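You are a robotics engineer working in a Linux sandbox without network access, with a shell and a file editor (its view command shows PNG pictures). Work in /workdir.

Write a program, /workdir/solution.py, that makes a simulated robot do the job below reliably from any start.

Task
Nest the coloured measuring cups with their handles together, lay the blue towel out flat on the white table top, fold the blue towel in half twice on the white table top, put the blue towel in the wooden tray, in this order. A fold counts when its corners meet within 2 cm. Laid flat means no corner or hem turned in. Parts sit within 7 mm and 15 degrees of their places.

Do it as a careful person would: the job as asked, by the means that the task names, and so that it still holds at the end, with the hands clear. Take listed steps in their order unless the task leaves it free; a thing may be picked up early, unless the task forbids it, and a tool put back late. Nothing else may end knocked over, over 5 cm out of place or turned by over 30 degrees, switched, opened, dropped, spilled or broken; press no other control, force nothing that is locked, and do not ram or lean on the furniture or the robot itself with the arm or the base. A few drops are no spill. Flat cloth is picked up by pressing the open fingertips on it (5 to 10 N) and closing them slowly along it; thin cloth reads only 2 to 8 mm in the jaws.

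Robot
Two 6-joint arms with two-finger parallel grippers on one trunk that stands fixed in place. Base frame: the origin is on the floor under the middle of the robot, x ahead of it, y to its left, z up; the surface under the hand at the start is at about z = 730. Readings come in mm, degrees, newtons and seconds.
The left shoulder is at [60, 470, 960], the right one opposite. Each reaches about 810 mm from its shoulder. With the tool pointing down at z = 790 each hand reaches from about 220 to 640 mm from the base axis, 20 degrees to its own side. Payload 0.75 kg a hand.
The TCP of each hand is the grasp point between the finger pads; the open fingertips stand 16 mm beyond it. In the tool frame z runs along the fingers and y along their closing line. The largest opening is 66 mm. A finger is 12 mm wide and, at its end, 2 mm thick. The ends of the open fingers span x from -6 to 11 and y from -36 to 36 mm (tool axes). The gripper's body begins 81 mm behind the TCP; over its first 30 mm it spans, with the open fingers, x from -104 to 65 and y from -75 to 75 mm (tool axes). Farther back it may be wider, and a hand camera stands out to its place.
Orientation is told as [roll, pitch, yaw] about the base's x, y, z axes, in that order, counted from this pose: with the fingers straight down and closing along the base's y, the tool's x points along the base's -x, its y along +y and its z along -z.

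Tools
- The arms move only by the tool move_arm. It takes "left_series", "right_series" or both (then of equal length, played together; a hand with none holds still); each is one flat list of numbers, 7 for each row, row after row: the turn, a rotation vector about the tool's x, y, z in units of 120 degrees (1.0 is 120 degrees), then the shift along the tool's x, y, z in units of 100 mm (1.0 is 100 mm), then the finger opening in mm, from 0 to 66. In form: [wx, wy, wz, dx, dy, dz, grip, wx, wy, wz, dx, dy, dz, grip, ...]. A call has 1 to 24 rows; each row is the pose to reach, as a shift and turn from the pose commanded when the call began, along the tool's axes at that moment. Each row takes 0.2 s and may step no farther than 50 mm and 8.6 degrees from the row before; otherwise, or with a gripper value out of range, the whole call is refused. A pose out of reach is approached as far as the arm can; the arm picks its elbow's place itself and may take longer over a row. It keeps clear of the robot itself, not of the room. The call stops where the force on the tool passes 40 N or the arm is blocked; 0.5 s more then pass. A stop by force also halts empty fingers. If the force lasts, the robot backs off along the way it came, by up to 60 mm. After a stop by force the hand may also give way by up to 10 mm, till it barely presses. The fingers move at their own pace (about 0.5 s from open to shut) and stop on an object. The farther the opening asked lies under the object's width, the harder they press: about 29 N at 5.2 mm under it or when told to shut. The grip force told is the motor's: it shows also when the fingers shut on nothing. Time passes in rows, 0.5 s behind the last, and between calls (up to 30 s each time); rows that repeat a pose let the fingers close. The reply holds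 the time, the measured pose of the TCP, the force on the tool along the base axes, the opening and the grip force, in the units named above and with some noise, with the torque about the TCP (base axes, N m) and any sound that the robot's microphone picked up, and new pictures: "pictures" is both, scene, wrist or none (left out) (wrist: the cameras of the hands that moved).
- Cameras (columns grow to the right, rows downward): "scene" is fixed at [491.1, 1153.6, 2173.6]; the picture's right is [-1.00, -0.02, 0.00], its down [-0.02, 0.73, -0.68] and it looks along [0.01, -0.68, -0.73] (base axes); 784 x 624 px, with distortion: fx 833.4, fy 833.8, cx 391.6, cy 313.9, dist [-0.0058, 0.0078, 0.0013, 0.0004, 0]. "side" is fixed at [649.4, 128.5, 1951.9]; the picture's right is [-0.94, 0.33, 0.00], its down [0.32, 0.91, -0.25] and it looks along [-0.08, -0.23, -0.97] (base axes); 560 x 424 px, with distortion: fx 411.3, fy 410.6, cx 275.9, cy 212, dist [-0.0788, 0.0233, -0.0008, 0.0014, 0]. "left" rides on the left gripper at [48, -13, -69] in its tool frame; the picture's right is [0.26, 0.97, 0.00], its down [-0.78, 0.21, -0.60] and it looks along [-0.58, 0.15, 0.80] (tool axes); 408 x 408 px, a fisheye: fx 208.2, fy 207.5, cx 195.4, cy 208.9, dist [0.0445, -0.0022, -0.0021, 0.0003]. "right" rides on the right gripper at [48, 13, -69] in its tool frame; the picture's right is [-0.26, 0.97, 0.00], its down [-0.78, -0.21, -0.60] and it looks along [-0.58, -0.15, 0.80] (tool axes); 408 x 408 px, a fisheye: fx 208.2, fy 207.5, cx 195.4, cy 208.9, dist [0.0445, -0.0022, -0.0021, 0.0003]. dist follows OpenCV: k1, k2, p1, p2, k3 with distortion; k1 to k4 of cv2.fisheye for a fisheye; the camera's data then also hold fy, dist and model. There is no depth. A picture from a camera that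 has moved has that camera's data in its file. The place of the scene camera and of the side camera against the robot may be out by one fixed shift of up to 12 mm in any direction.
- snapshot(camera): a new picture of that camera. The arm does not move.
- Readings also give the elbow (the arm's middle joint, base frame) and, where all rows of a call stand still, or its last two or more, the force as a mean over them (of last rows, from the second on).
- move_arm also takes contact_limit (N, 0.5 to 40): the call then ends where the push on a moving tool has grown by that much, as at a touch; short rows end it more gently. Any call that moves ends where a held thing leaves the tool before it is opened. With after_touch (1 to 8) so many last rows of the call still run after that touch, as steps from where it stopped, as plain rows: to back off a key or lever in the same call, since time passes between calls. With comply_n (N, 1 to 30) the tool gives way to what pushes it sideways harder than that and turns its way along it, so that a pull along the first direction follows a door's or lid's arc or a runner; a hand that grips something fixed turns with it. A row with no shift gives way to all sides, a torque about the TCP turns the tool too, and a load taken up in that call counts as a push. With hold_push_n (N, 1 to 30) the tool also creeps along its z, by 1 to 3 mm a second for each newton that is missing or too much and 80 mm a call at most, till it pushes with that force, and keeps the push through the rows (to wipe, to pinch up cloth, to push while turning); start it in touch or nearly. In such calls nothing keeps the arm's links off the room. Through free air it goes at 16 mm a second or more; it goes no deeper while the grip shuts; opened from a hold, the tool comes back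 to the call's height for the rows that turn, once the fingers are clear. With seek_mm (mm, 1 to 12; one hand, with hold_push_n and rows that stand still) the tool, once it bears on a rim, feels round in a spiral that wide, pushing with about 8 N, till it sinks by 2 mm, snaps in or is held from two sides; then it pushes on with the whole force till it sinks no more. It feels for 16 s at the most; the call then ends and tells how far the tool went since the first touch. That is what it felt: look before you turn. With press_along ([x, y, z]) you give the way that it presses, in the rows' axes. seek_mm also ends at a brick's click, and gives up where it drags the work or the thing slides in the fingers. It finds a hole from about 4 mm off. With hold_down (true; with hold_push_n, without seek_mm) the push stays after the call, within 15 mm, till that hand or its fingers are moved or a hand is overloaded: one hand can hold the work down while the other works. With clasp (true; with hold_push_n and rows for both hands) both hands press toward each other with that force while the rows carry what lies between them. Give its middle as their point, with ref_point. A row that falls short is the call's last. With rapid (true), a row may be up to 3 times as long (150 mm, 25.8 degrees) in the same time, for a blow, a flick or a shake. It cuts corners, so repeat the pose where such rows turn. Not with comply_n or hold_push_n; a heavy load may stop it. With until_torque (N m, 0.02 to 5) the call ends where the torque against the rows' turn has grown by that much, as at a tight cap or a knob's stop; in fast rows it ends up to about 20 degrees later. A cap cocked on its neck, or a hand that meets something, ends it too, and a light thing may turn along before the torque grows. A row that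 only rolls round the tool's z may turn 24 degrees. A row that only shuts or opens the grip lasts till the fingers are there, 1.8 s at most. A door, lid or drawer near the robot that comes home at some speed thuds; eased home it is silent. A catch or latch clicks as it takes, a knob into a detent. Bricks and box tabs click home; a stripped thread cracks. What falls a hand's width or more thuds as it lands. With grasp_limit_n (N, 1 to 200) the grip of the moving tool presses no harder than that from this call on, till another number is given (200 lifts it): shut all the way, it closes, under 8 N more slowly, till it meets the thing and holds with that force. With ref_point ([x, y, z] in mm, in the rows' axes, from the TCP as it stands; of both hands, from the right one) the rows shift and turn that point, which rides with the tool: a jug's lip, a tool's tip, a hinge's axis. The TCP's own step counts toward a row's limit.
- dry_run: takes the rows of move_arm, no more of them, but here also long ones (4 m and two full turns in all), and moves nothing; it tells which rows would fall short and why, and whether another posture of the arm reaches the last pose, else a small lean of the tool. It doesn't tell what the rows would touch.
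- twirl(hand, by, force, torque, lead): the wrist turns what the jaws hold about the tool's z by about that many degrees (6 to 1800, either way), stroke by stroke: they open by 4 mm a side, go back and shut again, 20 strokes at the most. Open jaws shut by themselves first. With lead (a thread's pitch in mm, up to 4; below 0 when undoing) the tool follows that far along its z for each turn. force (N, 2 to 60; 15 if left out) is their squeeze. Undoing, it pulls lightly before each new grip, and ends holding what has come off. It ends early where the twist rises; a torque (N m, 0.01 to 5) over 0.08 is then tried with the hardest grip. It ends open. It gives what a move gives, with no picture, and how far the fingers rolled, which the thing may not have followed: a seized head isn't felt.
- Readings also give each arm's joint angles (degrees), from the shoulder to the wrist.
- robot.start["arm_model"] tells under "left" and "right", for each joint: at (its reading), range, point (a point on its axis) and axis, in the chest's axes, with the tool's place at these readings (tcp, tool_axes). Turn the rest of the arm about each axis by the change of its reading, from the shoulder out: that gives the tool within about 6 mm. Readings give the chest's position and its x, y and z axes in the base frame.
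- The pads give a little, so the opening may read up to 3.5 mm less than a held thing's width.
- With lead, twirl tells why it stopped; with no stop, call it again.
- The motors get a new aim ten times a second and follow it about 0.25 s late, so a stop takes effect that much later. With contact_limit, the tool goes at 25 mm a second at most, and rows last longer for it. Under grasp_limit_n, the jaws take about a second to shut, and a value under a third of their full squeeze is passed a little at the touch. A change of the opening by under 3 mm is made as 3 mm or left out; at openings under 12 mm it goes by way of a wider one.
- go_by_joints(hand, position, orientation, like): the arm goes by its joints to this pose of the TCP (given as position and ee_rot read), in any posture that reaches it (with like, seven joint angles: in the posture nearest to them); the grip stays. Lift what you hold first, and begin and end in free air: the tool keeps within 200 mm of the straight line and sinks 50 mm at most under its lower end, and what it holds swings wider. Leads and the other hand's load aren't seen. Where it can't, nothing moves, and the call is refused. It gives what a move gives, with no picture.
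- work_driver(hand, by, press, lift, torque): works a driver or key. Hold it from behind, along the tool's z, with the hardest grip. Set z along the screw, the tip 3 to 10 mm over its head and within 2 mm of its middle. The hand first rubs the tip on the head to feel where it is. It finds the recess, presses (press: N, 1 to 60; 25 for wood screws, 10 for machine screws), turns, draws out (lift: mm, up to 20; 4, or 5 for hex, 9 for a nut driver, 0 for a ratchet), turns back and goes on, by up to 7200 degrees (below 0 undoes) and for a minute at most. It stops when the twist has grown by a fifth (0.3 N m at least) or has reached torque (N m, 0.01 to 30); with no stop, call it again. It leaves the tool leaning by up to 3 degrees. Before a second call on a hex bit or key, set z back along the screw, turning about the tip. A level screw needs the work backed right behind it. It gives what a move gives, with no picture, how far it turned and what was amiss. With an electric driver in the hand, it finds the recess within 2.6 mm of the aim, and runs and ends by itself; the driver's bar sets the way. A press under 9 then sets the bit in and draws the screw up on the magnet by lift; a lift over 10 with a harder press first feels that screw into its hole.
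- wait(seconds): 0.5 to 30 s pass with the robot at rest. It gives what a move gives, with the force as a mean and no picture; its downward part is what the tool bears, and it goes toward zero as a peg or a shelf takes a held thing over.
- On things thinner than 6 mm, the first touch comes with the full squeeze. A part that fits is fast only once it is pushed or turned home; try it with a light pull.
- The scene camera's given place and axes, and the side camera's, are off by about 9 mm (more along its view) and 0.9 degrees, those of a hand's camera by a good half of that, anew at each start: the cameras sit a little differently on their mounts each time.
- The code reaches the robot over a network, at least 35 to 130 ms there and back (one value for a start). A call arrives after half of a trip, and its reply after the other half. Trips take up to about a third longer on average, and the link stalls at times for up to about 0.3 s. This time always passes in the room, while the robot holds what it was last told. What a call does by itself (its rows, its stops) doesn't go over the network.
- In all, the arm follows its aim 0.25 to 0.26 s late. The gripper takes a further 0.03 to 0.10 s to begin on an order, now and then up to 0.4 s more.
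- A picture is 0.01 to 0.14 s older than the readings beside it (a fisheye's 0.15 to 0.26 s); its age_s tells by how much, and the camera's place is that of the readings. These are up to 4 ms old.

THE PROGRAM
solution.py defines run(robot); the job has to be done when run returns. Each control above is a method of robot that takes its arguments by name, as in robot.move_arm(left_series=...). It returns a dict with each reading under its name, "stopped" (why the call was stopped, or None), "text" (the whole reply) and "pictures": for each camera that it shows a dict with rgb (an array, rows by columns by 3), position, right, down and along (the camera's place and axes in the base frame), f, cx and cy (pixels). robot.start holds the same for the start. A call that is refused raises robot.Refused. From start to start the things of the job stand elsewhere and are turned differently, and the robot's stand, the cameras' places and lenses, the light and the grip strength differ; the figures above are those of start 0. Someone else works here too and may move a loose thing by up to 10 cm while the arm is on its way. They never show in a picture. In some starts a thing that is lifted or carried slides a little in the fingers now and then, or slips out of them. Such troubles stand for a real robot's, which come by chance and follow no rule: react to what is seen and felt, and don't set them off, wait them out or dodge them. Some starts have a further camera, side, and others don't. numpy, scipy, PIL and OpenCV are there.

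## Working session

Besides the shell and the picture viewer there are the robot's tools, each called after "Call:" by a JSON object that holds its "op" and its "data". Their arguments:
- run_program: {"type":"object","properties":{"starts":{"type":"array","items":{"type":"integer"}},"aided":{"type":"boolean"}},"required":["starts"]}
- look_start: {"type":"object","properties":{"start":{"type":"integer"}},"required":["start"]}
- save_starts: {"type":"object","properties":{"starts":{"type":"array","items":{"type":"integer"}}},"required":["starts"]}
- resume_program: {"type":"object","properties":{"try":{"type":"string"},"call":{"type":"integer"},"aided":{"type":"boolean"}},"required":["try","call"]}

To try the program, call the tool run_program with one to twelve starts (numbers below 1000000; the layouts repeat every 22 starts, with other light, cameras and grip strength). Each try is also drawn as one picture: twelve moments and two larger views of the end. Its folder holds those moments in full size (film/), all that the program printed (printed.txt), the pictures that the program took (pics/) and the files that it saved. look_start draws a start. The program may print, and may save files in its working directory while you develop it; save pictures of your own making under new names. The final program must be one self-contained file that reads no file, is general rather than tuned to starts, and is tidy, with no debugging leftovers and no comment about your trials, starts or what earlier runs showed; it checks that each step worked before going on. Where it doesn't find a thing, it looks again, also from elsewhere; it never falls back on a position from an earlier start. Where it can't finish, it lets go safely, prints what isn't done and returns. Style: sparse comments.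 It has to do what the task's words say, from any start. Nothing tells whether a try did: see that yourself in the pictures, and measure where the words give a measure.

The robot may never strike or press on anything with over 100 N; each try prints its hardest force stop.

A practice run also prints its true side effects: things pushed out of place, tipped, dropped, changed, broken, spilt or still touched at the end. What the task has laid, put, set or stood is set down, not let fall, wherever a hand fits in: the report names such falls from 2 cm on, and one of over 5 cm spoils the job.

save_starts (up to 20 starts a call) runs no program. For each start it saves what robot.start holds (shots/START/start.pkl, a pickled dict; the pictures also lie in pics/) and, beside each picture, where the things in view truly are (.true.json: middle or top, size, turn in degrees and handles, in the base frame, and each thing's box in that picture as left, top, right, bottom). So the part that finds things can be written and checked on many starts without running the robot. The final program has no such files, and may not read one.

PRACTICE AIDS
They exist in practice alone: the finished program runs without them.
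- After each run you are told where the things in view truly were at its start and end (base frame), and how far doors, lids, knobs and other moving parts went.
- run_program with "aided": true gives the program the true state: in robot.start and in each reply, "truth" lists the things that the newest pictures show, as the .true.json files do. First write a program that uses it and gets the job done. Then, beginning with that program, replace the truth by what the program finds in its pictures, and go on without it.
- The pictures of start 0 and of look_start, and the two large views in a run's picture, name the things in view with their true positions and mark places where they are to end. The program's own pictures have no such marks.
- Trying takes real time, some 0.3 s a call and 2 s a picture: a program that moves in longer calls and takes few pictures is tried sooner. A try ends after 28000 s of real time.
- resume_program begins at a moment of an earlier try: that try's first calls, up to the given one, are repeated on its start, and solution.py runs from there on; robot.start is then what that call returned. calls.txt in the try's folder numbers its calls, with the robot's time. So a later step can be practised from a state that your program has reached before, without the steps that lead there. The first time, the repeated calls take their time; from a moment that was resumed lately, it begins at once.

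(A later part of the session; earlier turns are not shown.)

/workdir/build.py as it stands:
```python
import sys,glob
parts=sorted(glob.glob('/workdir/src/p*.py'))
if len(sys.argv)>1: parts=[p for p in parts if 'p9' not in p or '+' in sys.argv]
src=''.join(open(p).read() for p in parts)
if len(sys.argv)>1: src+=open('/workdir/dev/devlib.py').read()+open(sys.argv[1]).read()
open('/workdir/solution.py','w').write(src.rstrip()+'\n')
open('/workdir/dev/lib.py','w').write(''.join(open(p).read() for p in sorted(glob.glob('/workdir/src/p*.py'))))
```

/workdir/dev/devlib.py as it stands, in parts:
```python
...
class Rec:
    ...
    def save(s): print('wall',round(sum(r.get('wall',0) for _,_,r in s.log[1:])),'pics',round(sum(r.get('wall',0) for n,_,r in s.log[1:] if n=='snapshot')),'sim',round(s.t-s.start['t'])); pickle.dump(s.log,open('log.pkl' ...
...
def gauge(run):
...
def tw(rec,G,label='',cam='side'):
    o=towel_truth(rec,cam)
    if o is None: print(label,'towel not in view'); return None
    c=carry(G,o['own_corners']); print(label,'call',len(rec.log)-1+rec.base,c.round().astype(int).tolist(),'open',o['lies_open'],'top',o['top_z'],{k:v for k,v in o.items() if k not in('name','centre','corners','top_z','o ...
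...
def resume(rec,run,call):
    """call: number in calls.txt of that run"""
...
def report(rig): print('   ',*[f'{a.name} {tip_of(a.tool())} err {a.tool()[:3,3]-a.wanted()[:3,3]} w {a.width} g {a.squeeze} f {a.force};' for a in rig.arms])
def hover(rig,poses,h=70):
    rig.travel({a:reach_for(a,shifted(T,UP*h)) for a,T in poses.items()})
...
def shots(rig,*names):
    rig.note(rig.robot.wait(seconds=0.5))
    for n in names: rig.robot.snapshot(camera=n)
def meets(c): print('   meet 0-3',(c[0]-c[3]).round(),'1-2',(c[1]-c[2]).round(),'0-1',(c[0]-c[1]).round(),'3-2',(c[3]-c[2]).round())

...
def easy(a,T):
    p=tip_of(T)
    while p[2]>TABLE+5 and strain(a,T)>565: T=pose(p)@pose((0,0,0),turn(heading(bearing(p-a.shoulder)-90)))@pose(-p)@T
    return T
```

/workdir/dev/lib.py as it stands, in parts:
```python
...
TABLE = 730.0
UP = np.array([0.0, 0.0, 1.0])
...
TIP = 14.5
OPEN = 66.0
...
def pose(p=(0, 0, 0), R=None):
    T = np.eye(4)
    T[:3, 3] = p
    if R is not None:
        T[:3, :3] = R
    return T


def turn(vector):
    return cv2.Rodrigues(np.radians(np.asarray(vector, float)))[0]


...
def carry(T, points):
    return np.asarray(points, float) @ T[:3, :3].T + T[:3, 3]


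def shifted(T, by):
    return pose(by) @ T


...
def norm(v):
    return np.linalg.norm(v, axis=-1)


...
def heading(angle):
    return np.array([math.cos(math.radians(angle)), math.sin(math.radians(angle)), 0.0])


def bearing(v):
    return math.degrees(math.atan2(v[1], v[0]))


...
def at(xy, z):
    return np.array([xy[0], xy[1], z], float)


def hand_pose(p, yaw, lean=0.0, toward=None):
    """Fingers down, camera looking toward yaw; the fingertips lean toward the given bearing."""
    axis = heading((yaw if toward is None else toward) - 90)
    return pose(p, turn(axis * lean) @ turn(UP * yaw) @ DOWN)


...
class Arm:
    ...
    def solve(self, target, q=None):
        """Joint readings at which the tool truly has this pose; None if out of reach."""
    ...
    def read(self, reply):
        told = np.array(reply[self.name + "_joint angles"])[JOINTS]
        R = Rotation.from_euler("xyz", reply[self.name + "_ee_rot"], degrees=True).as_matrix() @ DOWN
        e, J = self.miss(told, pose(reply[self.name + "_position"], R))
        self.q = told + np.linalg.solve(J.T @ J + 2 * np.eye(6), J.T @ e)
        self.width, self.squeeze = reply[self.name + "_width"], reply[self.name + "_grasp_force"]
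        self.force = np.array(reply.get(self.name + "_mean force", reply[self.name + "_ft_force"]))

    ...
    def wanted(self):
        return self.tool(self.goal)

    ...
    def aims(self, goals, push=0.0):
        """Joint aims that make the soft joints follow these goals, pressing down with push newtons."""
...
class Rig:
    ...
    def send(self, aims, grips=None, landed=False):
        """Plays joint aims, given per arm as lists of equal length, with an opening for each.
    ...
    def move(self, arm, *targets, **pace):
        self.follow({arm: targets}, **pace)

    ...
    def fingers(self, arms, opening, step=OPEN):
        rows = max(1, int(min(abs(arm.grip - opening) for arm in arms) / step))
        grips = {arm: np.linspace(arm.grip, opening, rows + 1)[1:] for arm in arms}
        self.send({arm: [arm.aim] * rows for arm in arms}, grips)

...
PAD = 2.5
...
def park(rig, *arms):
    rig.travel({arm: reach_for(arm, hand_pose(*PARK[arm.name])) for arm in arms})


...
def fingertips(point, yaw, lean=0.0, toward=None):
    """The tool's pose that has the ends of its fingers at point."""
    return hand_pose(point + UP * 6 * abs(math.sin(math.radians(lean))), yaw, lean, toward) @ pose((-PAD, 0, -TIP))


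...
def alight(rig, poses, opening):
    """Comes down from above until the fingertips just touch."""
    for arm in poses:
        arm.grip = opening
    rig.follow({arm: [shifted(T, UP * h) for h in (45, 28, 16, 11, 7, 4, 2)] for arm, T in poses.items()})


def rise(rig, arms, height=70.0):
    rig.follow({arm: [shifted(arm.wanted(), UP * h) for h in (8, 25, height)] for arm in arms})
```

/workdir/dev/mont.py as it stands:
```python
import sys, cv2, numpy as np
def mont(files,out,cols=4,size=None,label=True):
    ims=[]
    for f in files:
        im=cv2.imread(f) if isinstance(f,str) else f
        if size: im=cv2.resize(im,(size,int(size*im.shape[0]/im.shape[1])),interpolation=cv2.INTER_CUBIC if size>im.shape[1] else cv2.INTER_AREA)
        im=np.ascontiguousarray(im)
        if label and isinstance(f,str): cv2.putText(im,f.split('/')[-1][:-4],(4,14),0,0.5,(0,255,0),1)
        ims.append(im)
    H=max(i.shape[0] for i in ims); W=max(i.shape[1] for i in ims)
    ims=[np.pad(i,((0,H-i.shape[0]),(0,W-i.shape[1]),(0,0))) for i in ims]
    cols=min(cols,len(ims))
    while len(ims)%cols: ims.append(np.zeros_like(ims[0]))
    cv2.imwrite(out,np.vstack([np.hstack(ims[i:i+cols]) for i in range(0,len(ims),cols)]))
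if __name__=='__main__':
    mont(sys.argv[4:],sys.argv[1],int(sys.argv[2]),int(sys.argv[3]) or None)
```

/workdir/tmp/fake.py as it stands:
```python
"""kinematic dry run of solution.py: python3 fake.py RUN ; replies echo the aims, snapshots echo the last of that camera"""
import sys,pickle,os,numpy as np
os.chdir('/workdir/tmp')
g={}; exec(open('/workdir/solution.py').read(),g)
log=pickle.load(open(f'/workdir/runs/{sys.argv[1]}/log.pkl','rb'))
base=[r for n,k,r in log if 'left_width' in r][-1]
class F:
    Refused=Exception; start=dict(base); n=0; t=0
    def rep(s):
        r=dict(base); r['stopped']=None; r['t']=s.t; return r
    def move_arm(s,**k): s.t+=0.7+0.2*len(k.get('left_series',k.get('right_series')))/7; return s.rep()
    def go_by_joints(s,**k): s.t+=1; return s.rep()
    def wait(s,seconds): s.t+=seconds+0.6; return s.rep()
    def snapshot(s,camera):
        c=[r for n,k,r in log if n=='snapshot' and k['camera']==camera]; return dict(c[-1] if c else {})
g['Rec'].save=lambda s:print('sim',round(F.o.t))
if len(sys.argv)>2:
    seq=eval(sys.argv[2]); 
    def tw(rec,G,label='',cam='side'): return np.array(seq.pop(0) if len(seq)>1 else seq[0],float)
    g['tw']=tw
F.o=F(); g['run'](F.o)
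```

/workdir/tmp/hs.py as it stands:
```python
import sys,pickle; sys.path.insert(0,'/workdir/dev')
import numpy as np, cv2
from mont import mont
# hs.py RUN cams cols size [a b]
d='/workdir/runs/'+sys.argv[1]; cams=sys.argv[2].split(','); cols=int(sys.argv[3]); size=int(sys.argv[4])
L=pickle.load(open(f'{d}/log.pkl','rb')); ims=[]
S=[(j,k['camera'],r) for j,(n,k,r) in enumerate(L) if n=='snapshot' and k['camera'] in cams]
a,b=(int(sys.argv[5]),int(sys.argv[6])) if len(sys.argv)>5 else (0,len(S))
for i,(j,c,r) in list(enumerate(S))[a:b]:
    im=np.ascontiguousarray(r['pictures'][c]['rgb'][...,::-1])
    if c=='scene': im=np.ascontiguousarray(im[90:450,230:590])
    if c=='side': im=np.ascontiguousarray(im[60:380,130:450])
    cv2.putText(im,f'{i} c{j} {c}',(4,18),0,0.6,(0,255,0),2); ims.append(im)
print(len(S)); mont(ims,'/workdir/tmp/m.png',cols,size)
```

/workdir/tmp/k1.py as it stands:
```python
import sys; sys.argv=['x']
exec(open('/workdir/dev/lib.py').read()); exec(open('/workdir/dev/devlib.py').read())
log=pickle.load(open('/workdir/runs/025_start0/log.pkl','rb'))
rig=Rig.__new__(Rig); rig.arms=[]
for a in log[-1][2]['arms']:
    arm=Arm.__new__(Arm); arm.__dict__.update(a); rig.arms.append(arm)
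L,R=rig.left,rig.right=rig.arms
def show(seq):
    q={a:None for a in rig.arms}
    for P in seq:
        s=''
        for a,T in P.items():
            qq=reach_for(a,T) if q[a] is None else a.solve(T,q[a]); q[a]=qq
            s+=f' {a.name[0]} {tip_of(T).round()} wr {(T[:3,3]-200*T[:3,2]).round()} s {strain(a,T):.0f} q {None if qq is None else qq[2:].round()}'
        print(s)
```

View /workdir/runs/038_start0/film.png

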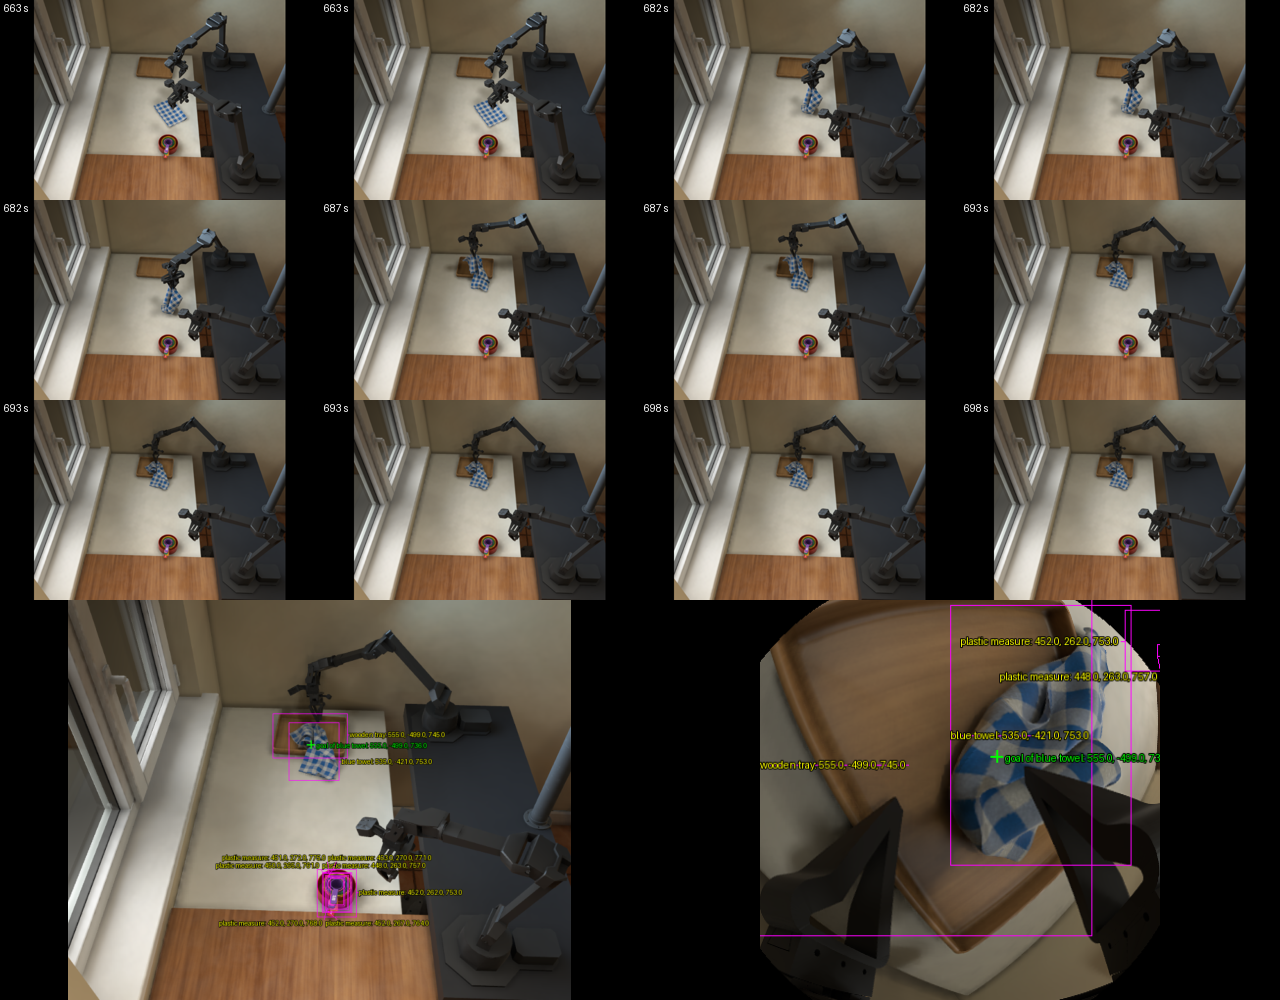

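```bash
cd /workdir; cat >> dev/devlib.py <<'E'
def stroke(rig,arm,poses,grips,push):
    goals=[arm.goal]
    for T in poses: goals.append(arm.solve(T,goals[-1]))
    arm.way=np.zeros(6)
    rig.send({arm:arm.aims(goals[:1],push/2)+arm.aims(goals[:1]*2+goals[1:],push)},{arm:np.r_[[arm.grip]*3,grips]},landed=True)
def scoop_pose(pin,d,yaw,w,stack=4.5,top=20):
    r=min(top,math.degrees(math.asin(min(1,stack/max(w,1))))); c,s=math.cos(math.radians(r)),math.sin(math.radians(r))
    p=pin-w*c*d+w/2*(c*d+s*UP)
    return hand_pose(p,yaw,r,bearing(d))@pose((-PAD,0,-TIP))
E
cat > dev/e16.py <<'E'

def run(robot):
    rec=Rec(robot)
    try:
        rig=resume(rec,'036_start0',459); G=gauge('010_start0'); L,R=rig.arms
        c=tw(rec,G,'c'); d=heading(30); E=at(c.mean(0),TABLE)-140*d+107*heading(120); park(rig,L)
        pin=E+54*d; P={R:scoop_pose(pin,d,-60,66)}
        hover(rig,P); alight(rig,P,66); shots(rig,'right'); ws=np.linspace(66,0,14)[1:]
        stroke(rig,R,[shifted(scoop_pose(pin,d,-60,max(w,6)),UP*2) for w in ws],ws,4); report(rig); shots(rig,'right'); e=tw(rec,G,'shut'); print('   moved',(e-c).round().tolist())
        def way(pts,**k): rig.move(R,*[easy(R,fingertips(at(p,TABLE+z),yaw,lean,yaw+90)) for p,z,yaw,lean in pts],**k)
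        E=pin; T=carry(G,(555,-499,0)); n=heading(87); Z=T-73*n
        way([(E,12,-60,20),(E-10*d,50,-60,20)],step=15); report(rig); shots(rig,'right','scene'); meets(tw(rec,G,'up'))
        way([(E+(-35,-40,0),70,-40,20),(E+(-30,-110,0),80,-10,20),(E+(20,-190,0),90,15,20),(Z+235*n-20*heading(0),100,12,20)],step=20); shots(rig,'right','scene'); meets(tw(rec,G,'before'))
        way([(Z+190*n,110,0,20),(Z+110*n,100,-3,20)],step=20); shots(rig,'right','scene'); meets(tw(rec,G,'over'))
        way([(Z+s*n,z+6,-3,r) for s,z,r in ((75,60,15),(52,14,12),(50,6,10))],step=15); report(rig); shots(rig,'right','scene'); meets(tw(rec,G,'down'))
        rig.fingers([R],40,10); rig.move(R,shifted(R.wanted(),-10*n+UP*20),shifted(R.wanted(),-10*n+UP*70),step=15)
        R.grip=OPEN; way([(T-40*heading(0),200,0,0)]); shots(rig,'right'); c=tw(rec,G,'released'); meets(c)
    finally: rec.save()
E
python3 build.py dev/e16.py; python3 tmp/fake.py 036_start0 "[[[546,-96,731]]*4]" 2>&1 | tail -2 | cut -c1-200
```

```text
   meet 0-3 [0. 0. 0.] 1-2 [0. 0. 0.] 0-1 [0. 0. 0.] 3-2 [0. 0. 0.]
sim 36
```

Call:
{"op": "resume_program", "data": {"try": "036_start0", "call": 459, "aided": true}}

```text
start 0: the program ran to its end; ended at 702 s after 36 calls; force stops 0; side effects: none; picture: runs/039_start0/film.png
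truly, at the start (base frame, mm): plastic measure middle [636.0, 111.0, 753.0], turned 6.0 degrees; plastic measure middle [681.0, -105.0, 753.0], turned 37.0 degrees; plastic measure middle [308.0, 231.0, 753.0], turned -155.0 degrees; plastic measure middle [350.0, 98.0, 752.0], turned 174.0 degrees; plastic measure middle [545.0, 270.0, 752.0], turned 146.0 degrees; plastic measure middle [519.0, -9.0, 752.0], turned -3.0 degrees; plastic measure middle [337.0, -41.0, 751.0], turned 172.0 degrees; blue towel middle [505.0, -223.0, 758.0], its own corners [[544.0, -225.0, 731.0], [477.0, -349.0, 731.0], [553.0, -265.0, 731.0], [487.0, -93.0, 731.0]], 18% lying open; white table top top [595.0, -190.0, 730.0], turned 90.0 degrees; wooden tray top [555.0, -499.0, 736.0], turned -93.0 degrees
truly, at the end (base frame, mm): plastic measure middle [452.0, 262.0, 753.0], turned 81.0 degrees; plastic measure middle [448.0, 263.0, 757.0], turned 85.0 degrees; plastic measure middle [450.0, 265.0, 761.0], turned 82.0 degrees; plastic measure middle [452.0, 267.0, 764.0], turned 79.0 degrees; plastic measure middle [452.0, 270.0, 768.0], turned 79.0 degrees; plastic measure middle [453.0, 270.0, 771.0], turned 79.0 degrees; plastic measure middle [451.0, 272.0, 775.0], turned 81.0 degrees; blue towel middle [559.0, -479.0, 747.0], its own corners [[622.0, -397.0, 750.0], [629.0, -398.0, 744.0], [636.0, -398.0, 745.0], [651.0, -424.0, 739.0]], 22% lying open; white table top top [595.0, -190.0, 730.0], turned 90.0 degrees; wooden tray top [555.0, -499.0, 736.0], turned -93.0 degrees; wooden tray middle [555.0, -499.0, 745.0], turned -93.0 degrees
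c call 460 [[544, -101, 731], [546, -94, 732], [549, -92, 733], [548, -96, 737]] open 0.27 top 747.0 
    left [297.  332.3 986.1] err [-0.8  1.   0.6] w 65.8 g 0.1 f [ 2.1 -1.7 -0.7]; right [415.9 -48.1 733.6] err [-0.6 -0.4  0.6] w 3.1 g 22.9 f [-3.6 -3.7  6.2];
shut call 469 [[549, -103, 731], [552, -97, 732], [555, -96, 733], [550, -99, 737]] open 0.23 top 770.0 
   moved [[5.0, -2.0, 0.0], [6.0, -3.0, 0.0], [6.0, -4.0, 0.0], [2.0, -3.0, 0.0]]
    left [296.8 332.5 986.2] err [-1.   1.2  0.7] w 65.8 g 0.0 f [ 3.6 -1.7 -1.6]; right [408.8 -53.1 778.1] err [-1.4 -1.8 -4. ] w 3.1 g 22.7 f [ 5.7  6.3 -3.5];
up call 474 [[534, -105, 731], [537, -98, 732], [541, -97, 733], [531, -107, 737]] open 0.21 top 814.0 
   meet 0-3 [ 3.  2. -6.] 1-2 [-4. -1. -1.] 0-1 [-3. -7. -1.] 3-2 [-10. -10.   4.]
before call 479 [[623, -298, 731], [620, -291, 732], [623, -289, 733], [620, -309, 734]] open 0.13 top 867.0 
   meet 0-3 [ 3. 11. -3.] 1-2 [-3. -2. -1.] 0-1 [ 3. -7. -1.] 3-2 [ -3. -20.   1.]
over call 484 [[633, -374, 750], [639, -376, 761], [646, -375, 761], [650, -403, 762]] open 0.17 top 865.0 
   meet 0-3 [-17.  29. -12.] 1-2 [-7. -1.  0.] 0-1 [ -6.   2. -11.] 3-2 [  4. -28.   1.]
    left [296.4 333.1 986.8] err [-1.4  1.8  1.2] w 65.8 g 0.0 f [ 0.8 -1.4 -1.4]; right [ 551.4 -521.   745.8] err [0.7 0.1 2.8] w 3.1 g 23.1 f [ 1.8 -0.9  2.9];
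down call 489 [[623, -396, 750], [627, -398, 746], [629, -397, 748], [646, -423, 742]] open 0.21 top 784.0 
   meet 0-3 [-23.  27.   8.] 1-2 [-2. -1. -2.] 0-1 [-4.  2.  4.] 3-2 [ 17. -26.  -6.]
released call 495 [[619, -396, 750], [626, -397, 744], [633, -397, 745], [648, -423, 739]] open 0.22 top 782.0 
   meet 0-3 [-29.  27.  11.] 1-2 [-7. -0. -1.] 0-1 [-7.  1.  6.] 3-2 [ 15. -26.  -6.]
wall 135 pics 24 sim 39
```

```bash
cd /workdir; python3 tmp/hs.py 039_start0 left,right,scene 4 320
```

```text
11
```

View /workdir/tmp/m.png

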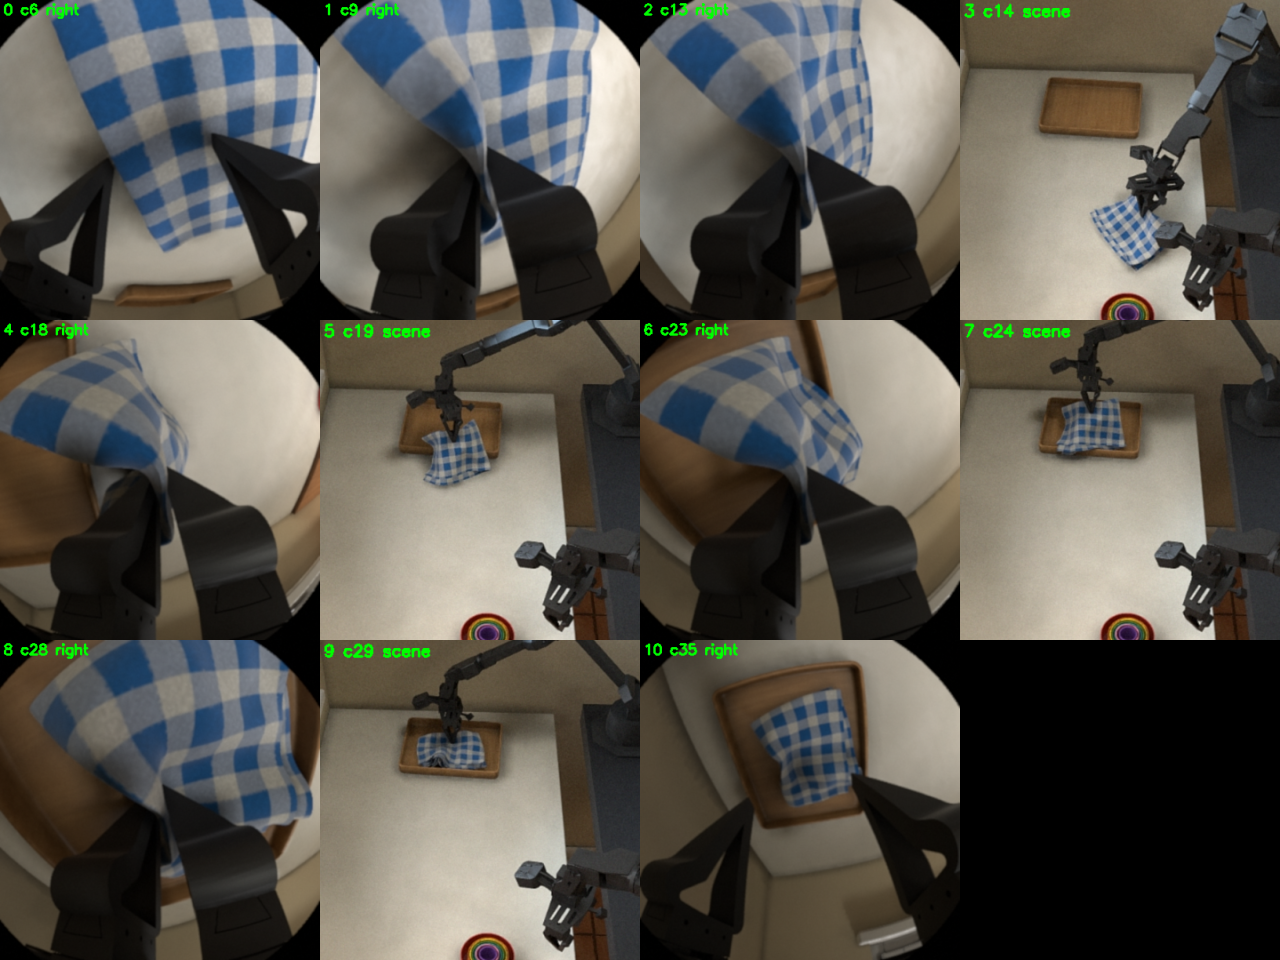

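```bash
cd /workdir; cat > dev/e17.py <<'E'

def run(robot):
    rec=Rec(robot)
    try:
        rig=resume(rec,'036_start0',459); G=gauge('010_start0'); L,R=rig.arms
        c=tw(rec,G,'c'); d=heading(165); O=at(c.mean(0),TABLE); park(rig,L)
        pin=O+50*d; P={R:scoop_pose(pin,d,75,66)}
        hover(rig,P); alight(rig,P,66); shots(rig,'right'); ws=np.linspace(66,0,14)[1:]
        stroke(rig,R,[shifted(scoop_pose(pin,d,75,max(w,6),top=12),UP*2) for w in ws],ws,4); report(rig); shots(rig,'right'); e=tw(rec,G,'shut'); print('   moved',(e-c).round().tolist())
        def way(pts,**k): rig.move(R,*[easy(R,fingertips(at(p,TABLE+z),yaw,lean,yaw+90)) for p,z,yaw,lean in pts],**k)
        E=pin; T=carry(G,(555,-499,0)); n=heading(33); S=T+140*n
        way([(E,12,75,10),(E+10*d,60,75,5),(E+60*d,170,75,0),(E+70*d+(0,-30,0),250,70,0)],step=20); report(rig); shots(rig,'right','scene'); meets(tw(rec,G,'up'))
        way([(S,270,-50,0)],step=25); shots(rig,'right','scene'); meets(tw(rec,G,'over'))
        way([(S-s*n,z+6,-50,r) for s,z,r in ((0,225,0),(15,207,5),(50,193,10),(100,158,15),(165,85,22),(222,10,28))],step=15); report(rig); shots(rig,'right','scene'); meets(tw(rec,G,'down'))
        rig.fingers([R],30,10); rig.move(R,shifted(R.wanted(),-15*n+UP*20),shifted(R.wanted(),-20*n+UP*70),step=15)
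        R.grip=OPEN; way([(T-40*heading(0),200,0,0)]); shots(rig,'right'); c=tw(rec,G,'released'); meets(c)
    finally: rec.save()
E
python3 build.py dev/e17.py; python3 tmp/fake.py 036_start0 "[[[546,-96,731]]*4]" 2>&1 | tail -2 | cut -c1-200
```

```text
  File "<string>", line 357, in travel
TypeError: unsupported operand type(s) for -: 'NoneType' and 'float'
```

```bash
cd /workdir; python3 - <<'E'
import re
p='/workdir/dev/devlib.py'; s=open(p).read()
s=s.replace("def scoop_pose(pin,d,yaw,w,stack=4.5,top=20):","def scoop_pose(pin,d,yaw,w,stack=4.5,top=20,lean=0):").replace("    return hand_pose(p,yaw,r,bearing(d))@pose((-PAD,0,-TIP))","    return pose(p,turn(r*heading(bearing(d)-90)))@pose((0,0,-TABLE))@fingertips(UP*TABLE,yaw,lean)")
open(p,'w').write(s)
p='/workdir/dev/e17.py'; s=open(p).read()
s=s.replace("scoop_pose(pin,d,75,66)","scoop_pose(pin,d,75,66,lean=28)").replace("top=12)","top=12,lean=28)")
open(p,'w').write(s)
E
python3 build.py dev/e17.py; python3 tmp/fake.py 036_start0 "[[[546,-96,731]]*4]" 2>&1 | tail -2 | cut -c1-200
```

```text
   meet 0-3 [0. 0. 0.] 1-2 [0. 0. 0.] 0-1 [0. 0. 0.] 3-2 [0. 0. 0.]
sim 38
```

Call:
{"op": "resume_program", "data": {"try": "036_start0", "call": 459, "aided": true}}

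```text
start 0: the program ran to its end; ended at 708 s after 32 calls; force stops 0; side effects: none; picture: runs/040_start0/film.png
truly, at the start (base frame, mm): plastic measure middle [636.0, 111.0, 753.0], turned 6.0 degrees; plastic measure middle [681.0, -105.0, 753.0], turned 37.0 degrees; plastic measure middle [308.0, 231.0, 753.0], turned -155.0 degrees; plastic measure middle [350.0, 98.0, 752.0], turned 174.0 degrees; plastic measure middle [545.0, 270.0, 752.0], turned 146.0 degrees; plastic measure middle [519.0, -9.0, 752.0], turned -3.0 degrees; plastic measure middle [337.0, -41.0, 751.0], turned 172.0 degrees; blue towel middle [505.0, -223.0, 758.0], its own corners [[544.0, -225.0, 731.0], [477.0, -349.0, 731.0], [553.0, -265.0, 731.0], [487.0, -93.0, 731.0]], 18% lying open; white table top top [595.0, -190.0, 730.0], turned 90.0 degrees; wooden tray top [555.0, -499.0, 736.0], turned -93.0 degrees
truly, at the end (base frame, mm): plastic measure middle [452.0, 262.0, 753.0], turned 81.0 degrees; plastic measure middle [448.0, 263.0, 757.0], turned 85.0 degrees; plastic measure middle [450.0, 265.0, 761.0], turned 82.0 degrees; plastic measure middle [452.0, 267.0, 764.0], turned 79.0 degrees; plastic measure middle [452.0, 270.0, 768.0], turned 79.0 degrees; plastic measure middle [453.0, 270.0, 771.0], turned 79.0 degrees; plastic measure middle [451.0, 272.0, 775.0], turned 81.0 degrees; blue towel middle [555.0, -485.0, 745.0], its own corners [[472.0, -549.0, 746.0], [481.0, -552.0, 740.0], [469.0, -570.0, 748.0], [466.0, -569.0, 748.0]], 25% lying open; white table top top [595.0, -190.0, 730.0], turned 90.0 degrees; wooden tray top [555.0, -499.0, 736.0], turned -93.0 degrees; wooden tray middle [555.0, -499.0, 745.0], turned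 -93.0 degrees
c call 460 [[544, -101, 731], [546, -94, 732], [549, -92, 733], [548, -96, 737]] open 0.27 top 747.0 
    left [296.7 332.6 986.2] err [-1.1  1.3  0.7] w 65.8 g 0.1 f [ 1.7 -1.1 -1. ]; right [503.7 -85.2 738.1] err [ 1.6 -1.4  2.7] w 4.4 g 9.5 f [6.3 3.  0.5];
shut call 469 [[503, -91, 737], [505, -84, 736], [506, -84, 744], [506, -90, 749]] open 0.25 top 764.0 
   moved [[-41.0, 10.0, 6.0], [-41.0, 10.0, 4.0], [-43.0, 8.0, 11.0], [-42.0, 6.0, 12.0]]
    left [296.5 332.8 986.5] err [-1.3  1.5  1. ] w 65.8 g 0.0 f [ 1.6 -0.9 -0.5]; right [431.1 -95.6 978.4] err [ 0.1 -0.7 -1.6] w 4.4 g 10.4 f [-0.5  0.6 -4.2];
up call 474 [[430, -101, 982], [432, -95, 978], [433, -92, 986], [432, -95, 994]] open 0.11 top 1008.0 
   meet 0-3 [ -2.  -6. -12.] 1-2 [-1. -3. -8.] 0-1 [-2. -6.  4.] 3-2 [-1. -3.  8.]
over call 479 [[661, -418, 1000], [667, -422, 997], [666, -426, 1005], [664, -427, 1013]] open 0.12 top 1026.0 
   meet 0-3 [ -3.   9. -13.] 1-2 [ 1.  4. -8.] 0-1 [-6.  4.  3.] 3-2 [-2. -1.  8.]
    left [296.2 333.2 987. ] err [-1.6  1.9  1.5] w 65.8 g 0.1 f [ 2.4 -1.  -0.4]; right [ 485.  -543.6  751.7] err [ 1.8 -0.7  2.9] w 3.9 g 27.1 f [2.2 1.  4.7];
down call 485 [[478, -536, 752], [484, -539, 748], [484, -546, 755], [482, -549, 762]] open 0.24 top 777.0 
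   meet 0-3 [ -4.  13. -10.] 1-2 [-0.  7. -7.] 0-1 [-6.  3.  4.] 3-2 [-2. -3.  7.]
released call 491 [[469, -548, 746], [478, -551, 740], [466, -569, 748], [463, -568, 748]] open 0.25 top 761.0 
   meet 0-3 [ 6. 20. -2.] 1-2 [12. 18. -8.] 0-1 [-9.  3.  6.] 3-2 [-3.  1.  0.]
wall 104 pics 14 sim 45
```

```bash
cd /workdir; python3 tmp/hs.py 040_start0 left,right,scene 5 300
```

```text
9
```

View /workdir/tmp/m.png

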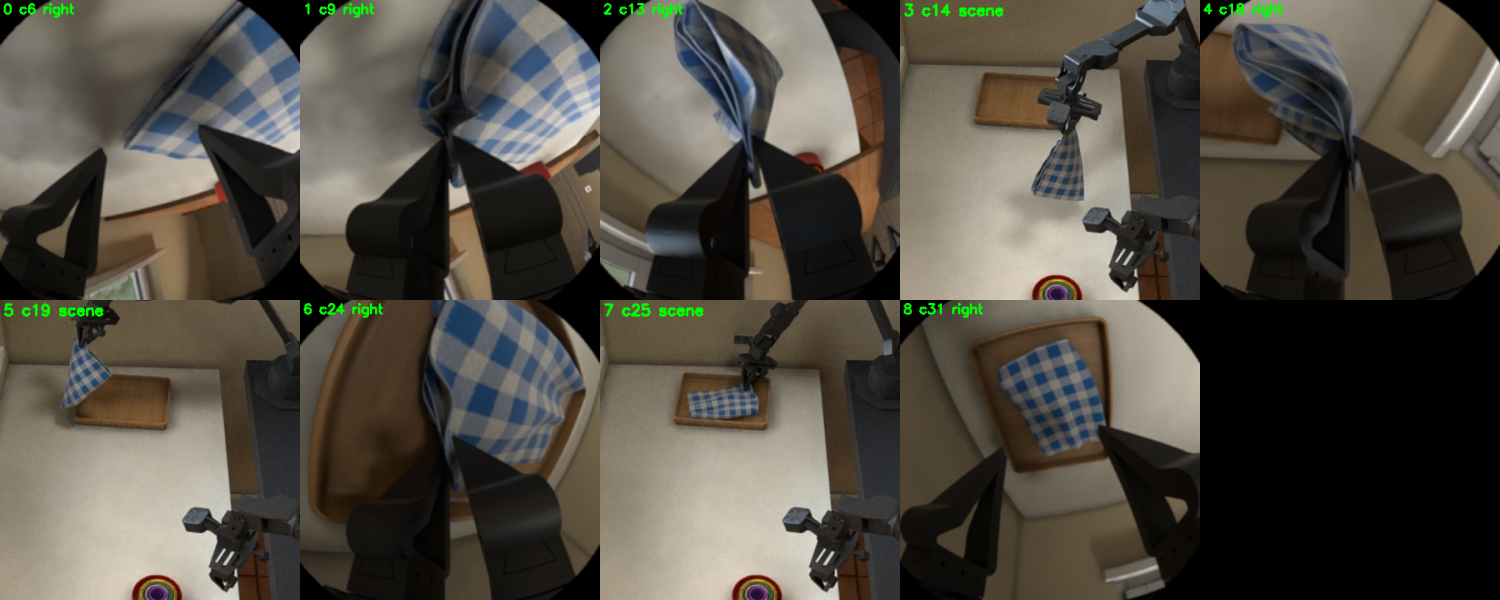

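```bash
cd /workdir; cat > dev/e18.py <<'E'

def run(robot):
    rec=Rec(robot)
    try:
        rig=resume(rec,'036_start0',459); G=gauge('010_start0'); L,R=rig.arms
        c=tw(rec,G,'c'); d=heading(-15); O=at(c.mean(0),TABLE)-140*heading(30)+211*heading(120); park(rig,L)
        pin=O+45*d; P={R:scoop_pose(pin,d,75,66,lean=8)}
        hover(rig,P); alight(rig,P,66); shots(rig,'right'); ws=np.linspace(66,0,14)[1:]
        stroke(rig,R,[shifted(scoop_pose(pin,d,75,max(w,6),top=18,lean=8),UP*2) for w in ws],ws,4); report(rig); shots(rig,'right'); e=tw(rec,G,'shut'); print('   moved',(e-c).round().tolist())
        def way(pts,**k): rig.move(R,*[easy(R,fingertips(at(p,TABLE+z),yaw,lean,yaw-90)) for p,z,yaw,lean in pts],**k)
        E=pin; T=carry(G,(555,-499,0)); n=heading(33); S=T+140*n; d=heading(-26)
        way([(E,12,75,15),(E+10*d,60,70,5),(E+60*d,170,66,0),(E+90*d,250,66,0)],step=20); report(rig); shots(rig,'right','scene'); meets(tw(rec,G,'up'))
        way([(S,270,125,0)],step=25); shots(rig,'right','scene'); meets(tw(rec,G,'over'))
        way([(S-s*n,z+6,125,r) for s,z,r in ((0,232,0),(15,212,5),(50,198,10),(100,163,15),(170,88,22),(232,10,28))],step=15); report(rig); shots(rig,'right','scene'); meets(tw(rec,G,'down'))
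        rig.fingers([R],30,10); rig.move(R,shifted(R.wanted(),-15*n+UP*20),shifted(R.wanted(),-20*n+UP*70),step=15)
        R.grip=OPEN; way([(T-40*heading(0),200,90,0)]); shots(rig,'right'); c=tw(rec,G,'released'); meets(c)
    finally: rec.save()
E
python3 build.py dev/e18.py; python3 tmp/fake.py 036_start0 "[[[546,-96,731]]*4]" 2>&1 | tail -2 | cut -c1-200
```

```text
  File "<string>", line 345, in follow
Trouble: the right hand cannot reach [ 468. -550.  762.]
```

```bash
cd /workdir; sed -i 's/d=heading(-15)/d=heading(-10)/; s/scoop_pose(pin,d,75,66,lean=8)/scoop_pose(pin,d,-100,66,lean=-8)/; s/scoop_pose(pin,d,75,max(w,6),top=18,lean=8)/scoop_pose(pin,d,-100,max(w,6),top=18,lean=-8)/; s/yaw,lean,yaw-90/yaw,lean,yaw+90/; s/(E,12,75,15),(E+10\*d,60,70,5),(E+60\*d,170,66,0),(E+90\*d,250,66,0)/(E,12,-100,15),(E+10*d,60,-100,5),(E+60*d,170,-100,0),(E+90*d,250,-100,0)/; s/S,270,125,0/S,270,-45,0/; s/z+6,125,r/z+6,-45,r/; s/200,90,0/200,0,0/' dev/e18.py;  python3 build.py dev/e18.py; python3 tmp/fake.py 036_start0 "[[[546,-96,731]]*4]" 2>&1 | tail -2 | cut -c1-200
```

```text
   meet 0-3 [0. 0. 0.] 1-2 [0. 0. 0.] 0-1 [0. 0. 0.] 3-2 [0. 0. 0.]
sim 40
```

Call:
{"op": "resume_program", "data": {"try": "036_start0", "call": 459, "aided": true}}

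```text
start 0: the program ran to its end; ended at 707 s after 32 calls; force stops 0; side effects: none; picture: runs/041_start0/film.png
truly, at the start (base frame, mm): plastic measure middle [636.0, 111.0, 753.0], turned 6.0 degrees; plastic measure middle [681.0, -105.0, 753.0], turned 37.0 degrees; plastic measure middle [308.0, 231.0, 753.0], turned -155.0 degrees; plastic measure middle [350.0, 98.0, 752.0], turned 174.0 degrees; plastic measure middle [545.0, 270.0, 752.0], turned 146.0 degrees; plastic measure middle [519.0, -9.0, 752.0], turned -3.0 degrees; plastic measure middle [337.0, -41.0, 751.0], turned 172.0 degrees; blue towel middle [505.0, -223.0, 758.0], its own corners [[544.0, -225.0, 731.0], [477.0, -349.0, 731.0], [553.0, -265.0, 731.0], [487.0, -93.0, 731.0]], 18% lying open; white table top top [595.0, -190.0, 730.0], turned 90.0 degrees; wooden tray top [555.0, -499.0, 736.0], turned -93.0 degrees
truly, at the end (base frame, mm): plastic measure middle [452.0, 262.0, 753.0], turned 81.0 degrees; plastic measure middle [448.0, 263.0, 757.0], turned 85.0 degrees; plastic measure middle [450.0, 265.0, 761.0], turned 82.0 degrees; plastic measure middle [452.0, 267.0, 764.0], turned 79.0 degrees; plastic measure middle [452.0, 270.0, 768.0], turned 79.0 degrees; plastic measure middle [453.0, 270.0, 771.0], turned 79.0 degrees; plastic measure middle [451.0, 272.0, 775.0], turned 81.0 degrees; blue towel middle [562.0, -511.0, 751.0], its own corners [[662.0, -496.0, 737.0], [674.0, -465.0, 737.0], [638.0, -420.0, 737.0], [648.0, -433.0, 742.0]], 23% lying open; white table top top [595.0, -190.0, 730.0], turned 90.0 degrees; wooden tray top [555.0, -499.0, 736.0], turned -93.0 degrees; wooden tray middle [555.0, -499.0, 745.0], turned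 -93.0 degrees
c call 460 [[544, -101, 731], [546, -94, 732], [549, -92, 733], [548, -96, 737]] open 0.27 top 747.0 
    left [297.2 333.  986.2] err [-0.6  1.8  0.7] w 65.8 g 0.1 f [ 3.2 -2.3  0.2]; right [360.6  10.8 734.6] err [-0.9  1.2  0.9] w 3.1 g 29.2 f [-4.8 -5.4  7.3];
shut call 469 [[542, -100, 731], [544, -93, 732], [547, -91, 733], [546, -94, 737]] open 0.24 top 756.0 
   moved [[-2.0, 1.0, 0.0], [-2.0, 1.0, 0.0], [-2.0, 1.0, 0.0], [-2.0, 2.0, 0.0]]
    left [296.7 333.4 986.4] err [-1.   2.1  0.9] w 65.8 g 0.1 f [ 1.8 -0.7 -1.8]; right [446.  -29.2 978.5] err [ 0.6  1.2 -1.6] w 3.1 g 28.5 f [ 3.   3.3 -1.6];
up call 474 [[426, -56, 758], [445, -48, 753], [489, -18, 770], [489, -34, 769]] open 0.1 top 994.0 
   meet 0-3 [-63. -22. -11.] 1-2 [-44. -30. -17.] 0-1 [-19.  -8.   5.] 3-2 [  0. -16.  -1.]
over call 479 [[676, -493, 799], [681, -473, 788], [699, -419, 795], [705, -434, 801]] open 0.1 top 1025.0 
   meet 0-3 [-29. -59.  -2.] 1-2 [-18. -54.  -7.] 0-1 [ -5. -20.  11.] 3-2 [  6. -15.   6.]
    left [296.4 333.7 987.4] err [-1.4  2.4  1.9] w 65.8 g 0.1 f [ 1.3 -0.9 -0.4]; right [ 476.  -549.1  751.6] err [ 1.3 -0.8  2.8] w 3.1 g 29.5 f [1.1 0.5 3.5];
down call 485 [[659, -495, 737], [671, -464, 737], [635, -419, 741], [645, -433, 744]] open 0.22 top 786.0 
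   meet 0-3 [ 14. -62.  -7.] 1-2 [ 36. -45.  -4.] 0-1 [-12. -31.   0.] 3-2 [ 10. -14.   3.]
released call 491 [[659, -495, 737], [671, -464, 737], [635, -419, 737], [645, -432, 742]] open 0.23 top 787.0 
   meet 0-3 [ 14. -63.  -5.] 1-2 [ 36. -45.   0.] 0-1 [-12. -31.   0.] 3-2 [ 10. -13.   5.]
wall 126 pics 19 sim 44
```

```bash
cd /workdir; python3 tmp/hs.py 041_start0 left,right,scene 5 300
```

```text
9
```

View /workdir/tmp/m.png

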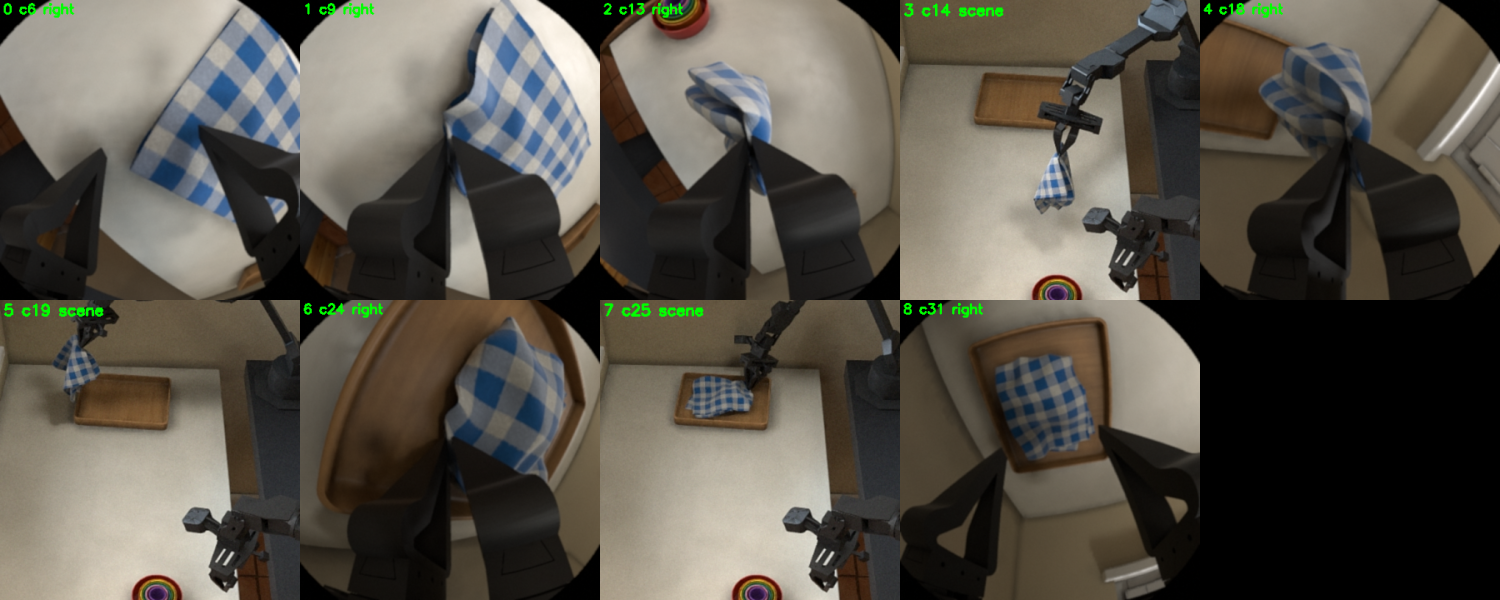

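```bash
cd /workdir; cat >> dev/devlib.py <<'E'
def spread4(c): return round(max(norm(a-b) for a in c for b in c))
E
cat > dev/e19.py <<'E'

def run(robot):
    rec=Rec(robot)
    try:
        rig=resume(rec,'036_start0',459); G=gauge('010_start0'); L,R=rig.arms
        c=tw(rec,G,'c'); d=heading(165); park(rig,L)
        for k,(depth,mode) in enumerate(((34,'rev'),(34,'roll'),(42,'rev'),(42,'roll'),(28,'rev'))):
            O=at(c.mean(0),TABLE); pin=O+depth*d; w0=depth+16; print('=====',depth,mode,spread4(c)); lean=26
            P={R:scoop_pose(pin,d,75,w0,lean=lean)}
            hover(rig,P); alight(rig,P,w0); ws=np.linspace(w0,0,int(w0/5)+1)[1:]
            stroke(rig,R,[shifted(scoop_pose(pin,d,75,max(w,6),top=12,lean=lean),UP*2) for w in ws],ws,4); print('   w',R.width,R.squeeze)
            T=R.wanted(); rig.move(R,shifted(T,UP*12),shifted(T,UP*70+20*d),step=20); shots(rig,'right'); tw(rec,G,'up')
            pin=pin-8*heading(90)
            if mode=='rev':
                T=scoop_pose(pin,d,75,6,top=12,lean=lean); rig.move(R,*[shifted(T,UP*h) for h in (30,16,8,4,2)]); ws=np.arange(10,w0+8,5)
                stroke(rig,R,[shifted(scoop_pose(pin,d,75,w,top=12,lean=lean),UP*2) for w in ws],ws,2); rise(rig,[R])
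            else:
                T=scoop_pose(pin,d,75,6,stack=6,top=32,lean=lean); rig.move(R,*[shifted(T,UP*h) for h in (30,16,8,5)]); ws=np.arange(10,w0+8,5)
                stroke(rig,R,[shifted(scoop_pose(pin,d,75,w,stack=w,top=32,lean=lean),UP*4) for w in ws],ws,0); rise(rig,[R])
            shots(rig,'right'); c=tw(rec,G,'released'); print('   spread',spread4(c))
    finally: rec.save()
E
python3 build.py dev/e19.py; python3 tmp/fake.py 036_start0 "[[[546,-96,731]]*4]" 2>&1 | tail -2 | cut -c1-200
```

```text
  File "<string>", line 345, in follow
Trouble: the right hand cannot reach [ 523. -102.  776.]
```

```bash
cd /workdir; sed -i 's/lean=26/lean=34 if k==0 else 15/; s/pin=pin-8\*heading(90)/pin=pin+(np.array([-5,-110,0]) if k==0 else -8*d); lean=15/; s/((34,.rev.),(34,.roll.),(42,.rev.),(42,.roll.),(28,.rev.))/((40,"rev"),(34,"rev"),(34,"roll"),(42,"roll"),(28,"rev"))/' dev/e19.py; sed -i 's/shifted(T,UP\*70+20\*d),step=20); shots/shifted(T,UP*70+20*d),step=20); k==0 and rig.move(R,shifted(T,UP*90+(-20,-110,0)),step=15); shots/' dev/e19.py; python3 build.py dev/e19.py; python3 tmp/fake.py 036_start0 "[[[546,-96,731]]*4]*2+[[[540,-200,731]]*4]" 2>&1 | tail -2 | cut -c1-200
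```

```text
  File "<string>", line 255, in aims
TypeError: unsupported operand type(s) for -: 'NoneType' and 'float'
```

```bash
cd /workdir; python3 tmp/fake.py 036_start0 "[[[546,-96,731]]*4]*2+[[[540,-200,731]]*4]" 2>&1 | tail -22 | cut -c1-200; cat > tmp/k2.py <<'E'
exec(open('/workdir/tmp/k1.py').read())
d=heading(165)
for O in ([546,-96,730],[540,-200,730]):
  pin=np.array(O)+40*d
  for lean in (15,34):
    show([{R:scoop_pose(pin,d,75,w,top=t,stack=s,lean=lean)} for w,t,s in ((56,12,4.5),(6,12,4.5),(6,32,6),(50,32,50))])
E
python3 tmp/k2.py
```

```text
===== 40 rev 0
   w 66.0 0.1
   spread 0
===== 34 rev 0
   w 66.0 0.1
   spread 0
===== 34 roll 0
   w 66.0 0.1
sim 51
Traceback (most recent call last):
  File "/workdir/tmp/fake.py", line 21, in <module>
    F.o=F(); g['run'](F.o)
             ~~~~~~~~^^^^^
  File "<string>", line 1194, in run
  File "<string>", line 1170, in stroke
  File "<string>", line 255, in aims
TypeError: unsupported operand type(s) for -: 'NoneType' and 'float'
 r [534. -93. 734.] wr [ 537. -149.  941.] s 575 q [ 48.  19.  61. -50.]
 r [511. -86. 732.] wr [ 539. -149.  935.] s 577 q [ 47.  24.  66. -50.]
 r [511. -87. 733.] wr [ 603. -166.  909.] s 624 q None
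 r [529. -91. 745.] wr [ 621. -171.  921.] s 637 q None
 r [535. -93. 736.] wr [ 518. -211.  914.] s 528 q [ 70.  47.  41. -77.]
 r [511. -87. 734.] wr [ 516. -210.  909.] s 528 q [ 70.  50.  46. -75.]
 r [512. -87. 734.] wr [ 573. -225.  886.] s 573 q [ 49.  53.  70. -63.]
 r [530. -92. 746.] wr [ 591. -230.  898.] s 586 q None
 r [ 528. -197.  734.] wr [ 531. -253.  941.] s 519 q [ 73.  22.  51. -64.]
 r [ 505. -190.  732.] wr [ 533. -253.  935.] s 521 q [ 73.  27.  57. -65.]
 r [ 505. -191.  733.] wr [ 597. -270.  909.] s 575 q [ 48.  34.  85. -61.]
 r [ 523. -195.  745.] wr [ 615. -275.  921.] s 590 q None
 r [ 529. -197.  736.] wr [ 512. -315.  914.] s 480 q [ 86.  54.  41. -95.]
 r [ 505. -191.  734.] wr [ 510. -314.  909.] s 479 q [ 86.  54.  46. -92.]
 r [ 506. -191.  734.] wr [ 567. -329.  886.] s 531 q [ 68.  52.  69. -77.]
 r [ 524. -196.  746.] wr [ 585. -334.  898.] s 546 q [ 62.  51.  73. -75.]
```

```bash
cd /workdir; sed -i 's/lean=34 if k==0 else 15/lean=30 if k==0 else 22/; s/-8\*d); lean=15/-8*d); lean=22/; s/np.array(\[-5,-110,0\])/np.array([-20,-120,0])/' dev/e19.py; python3 build.py dev/e19.py; python3 tmp/fake.py 036_start0 "[[[546,-96,731]]*4]*2+[[[530,-210,731]]*4]" 2>&1 | tail -2 | cut -c1-200
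```

```text
   spread 0
sim 92
```

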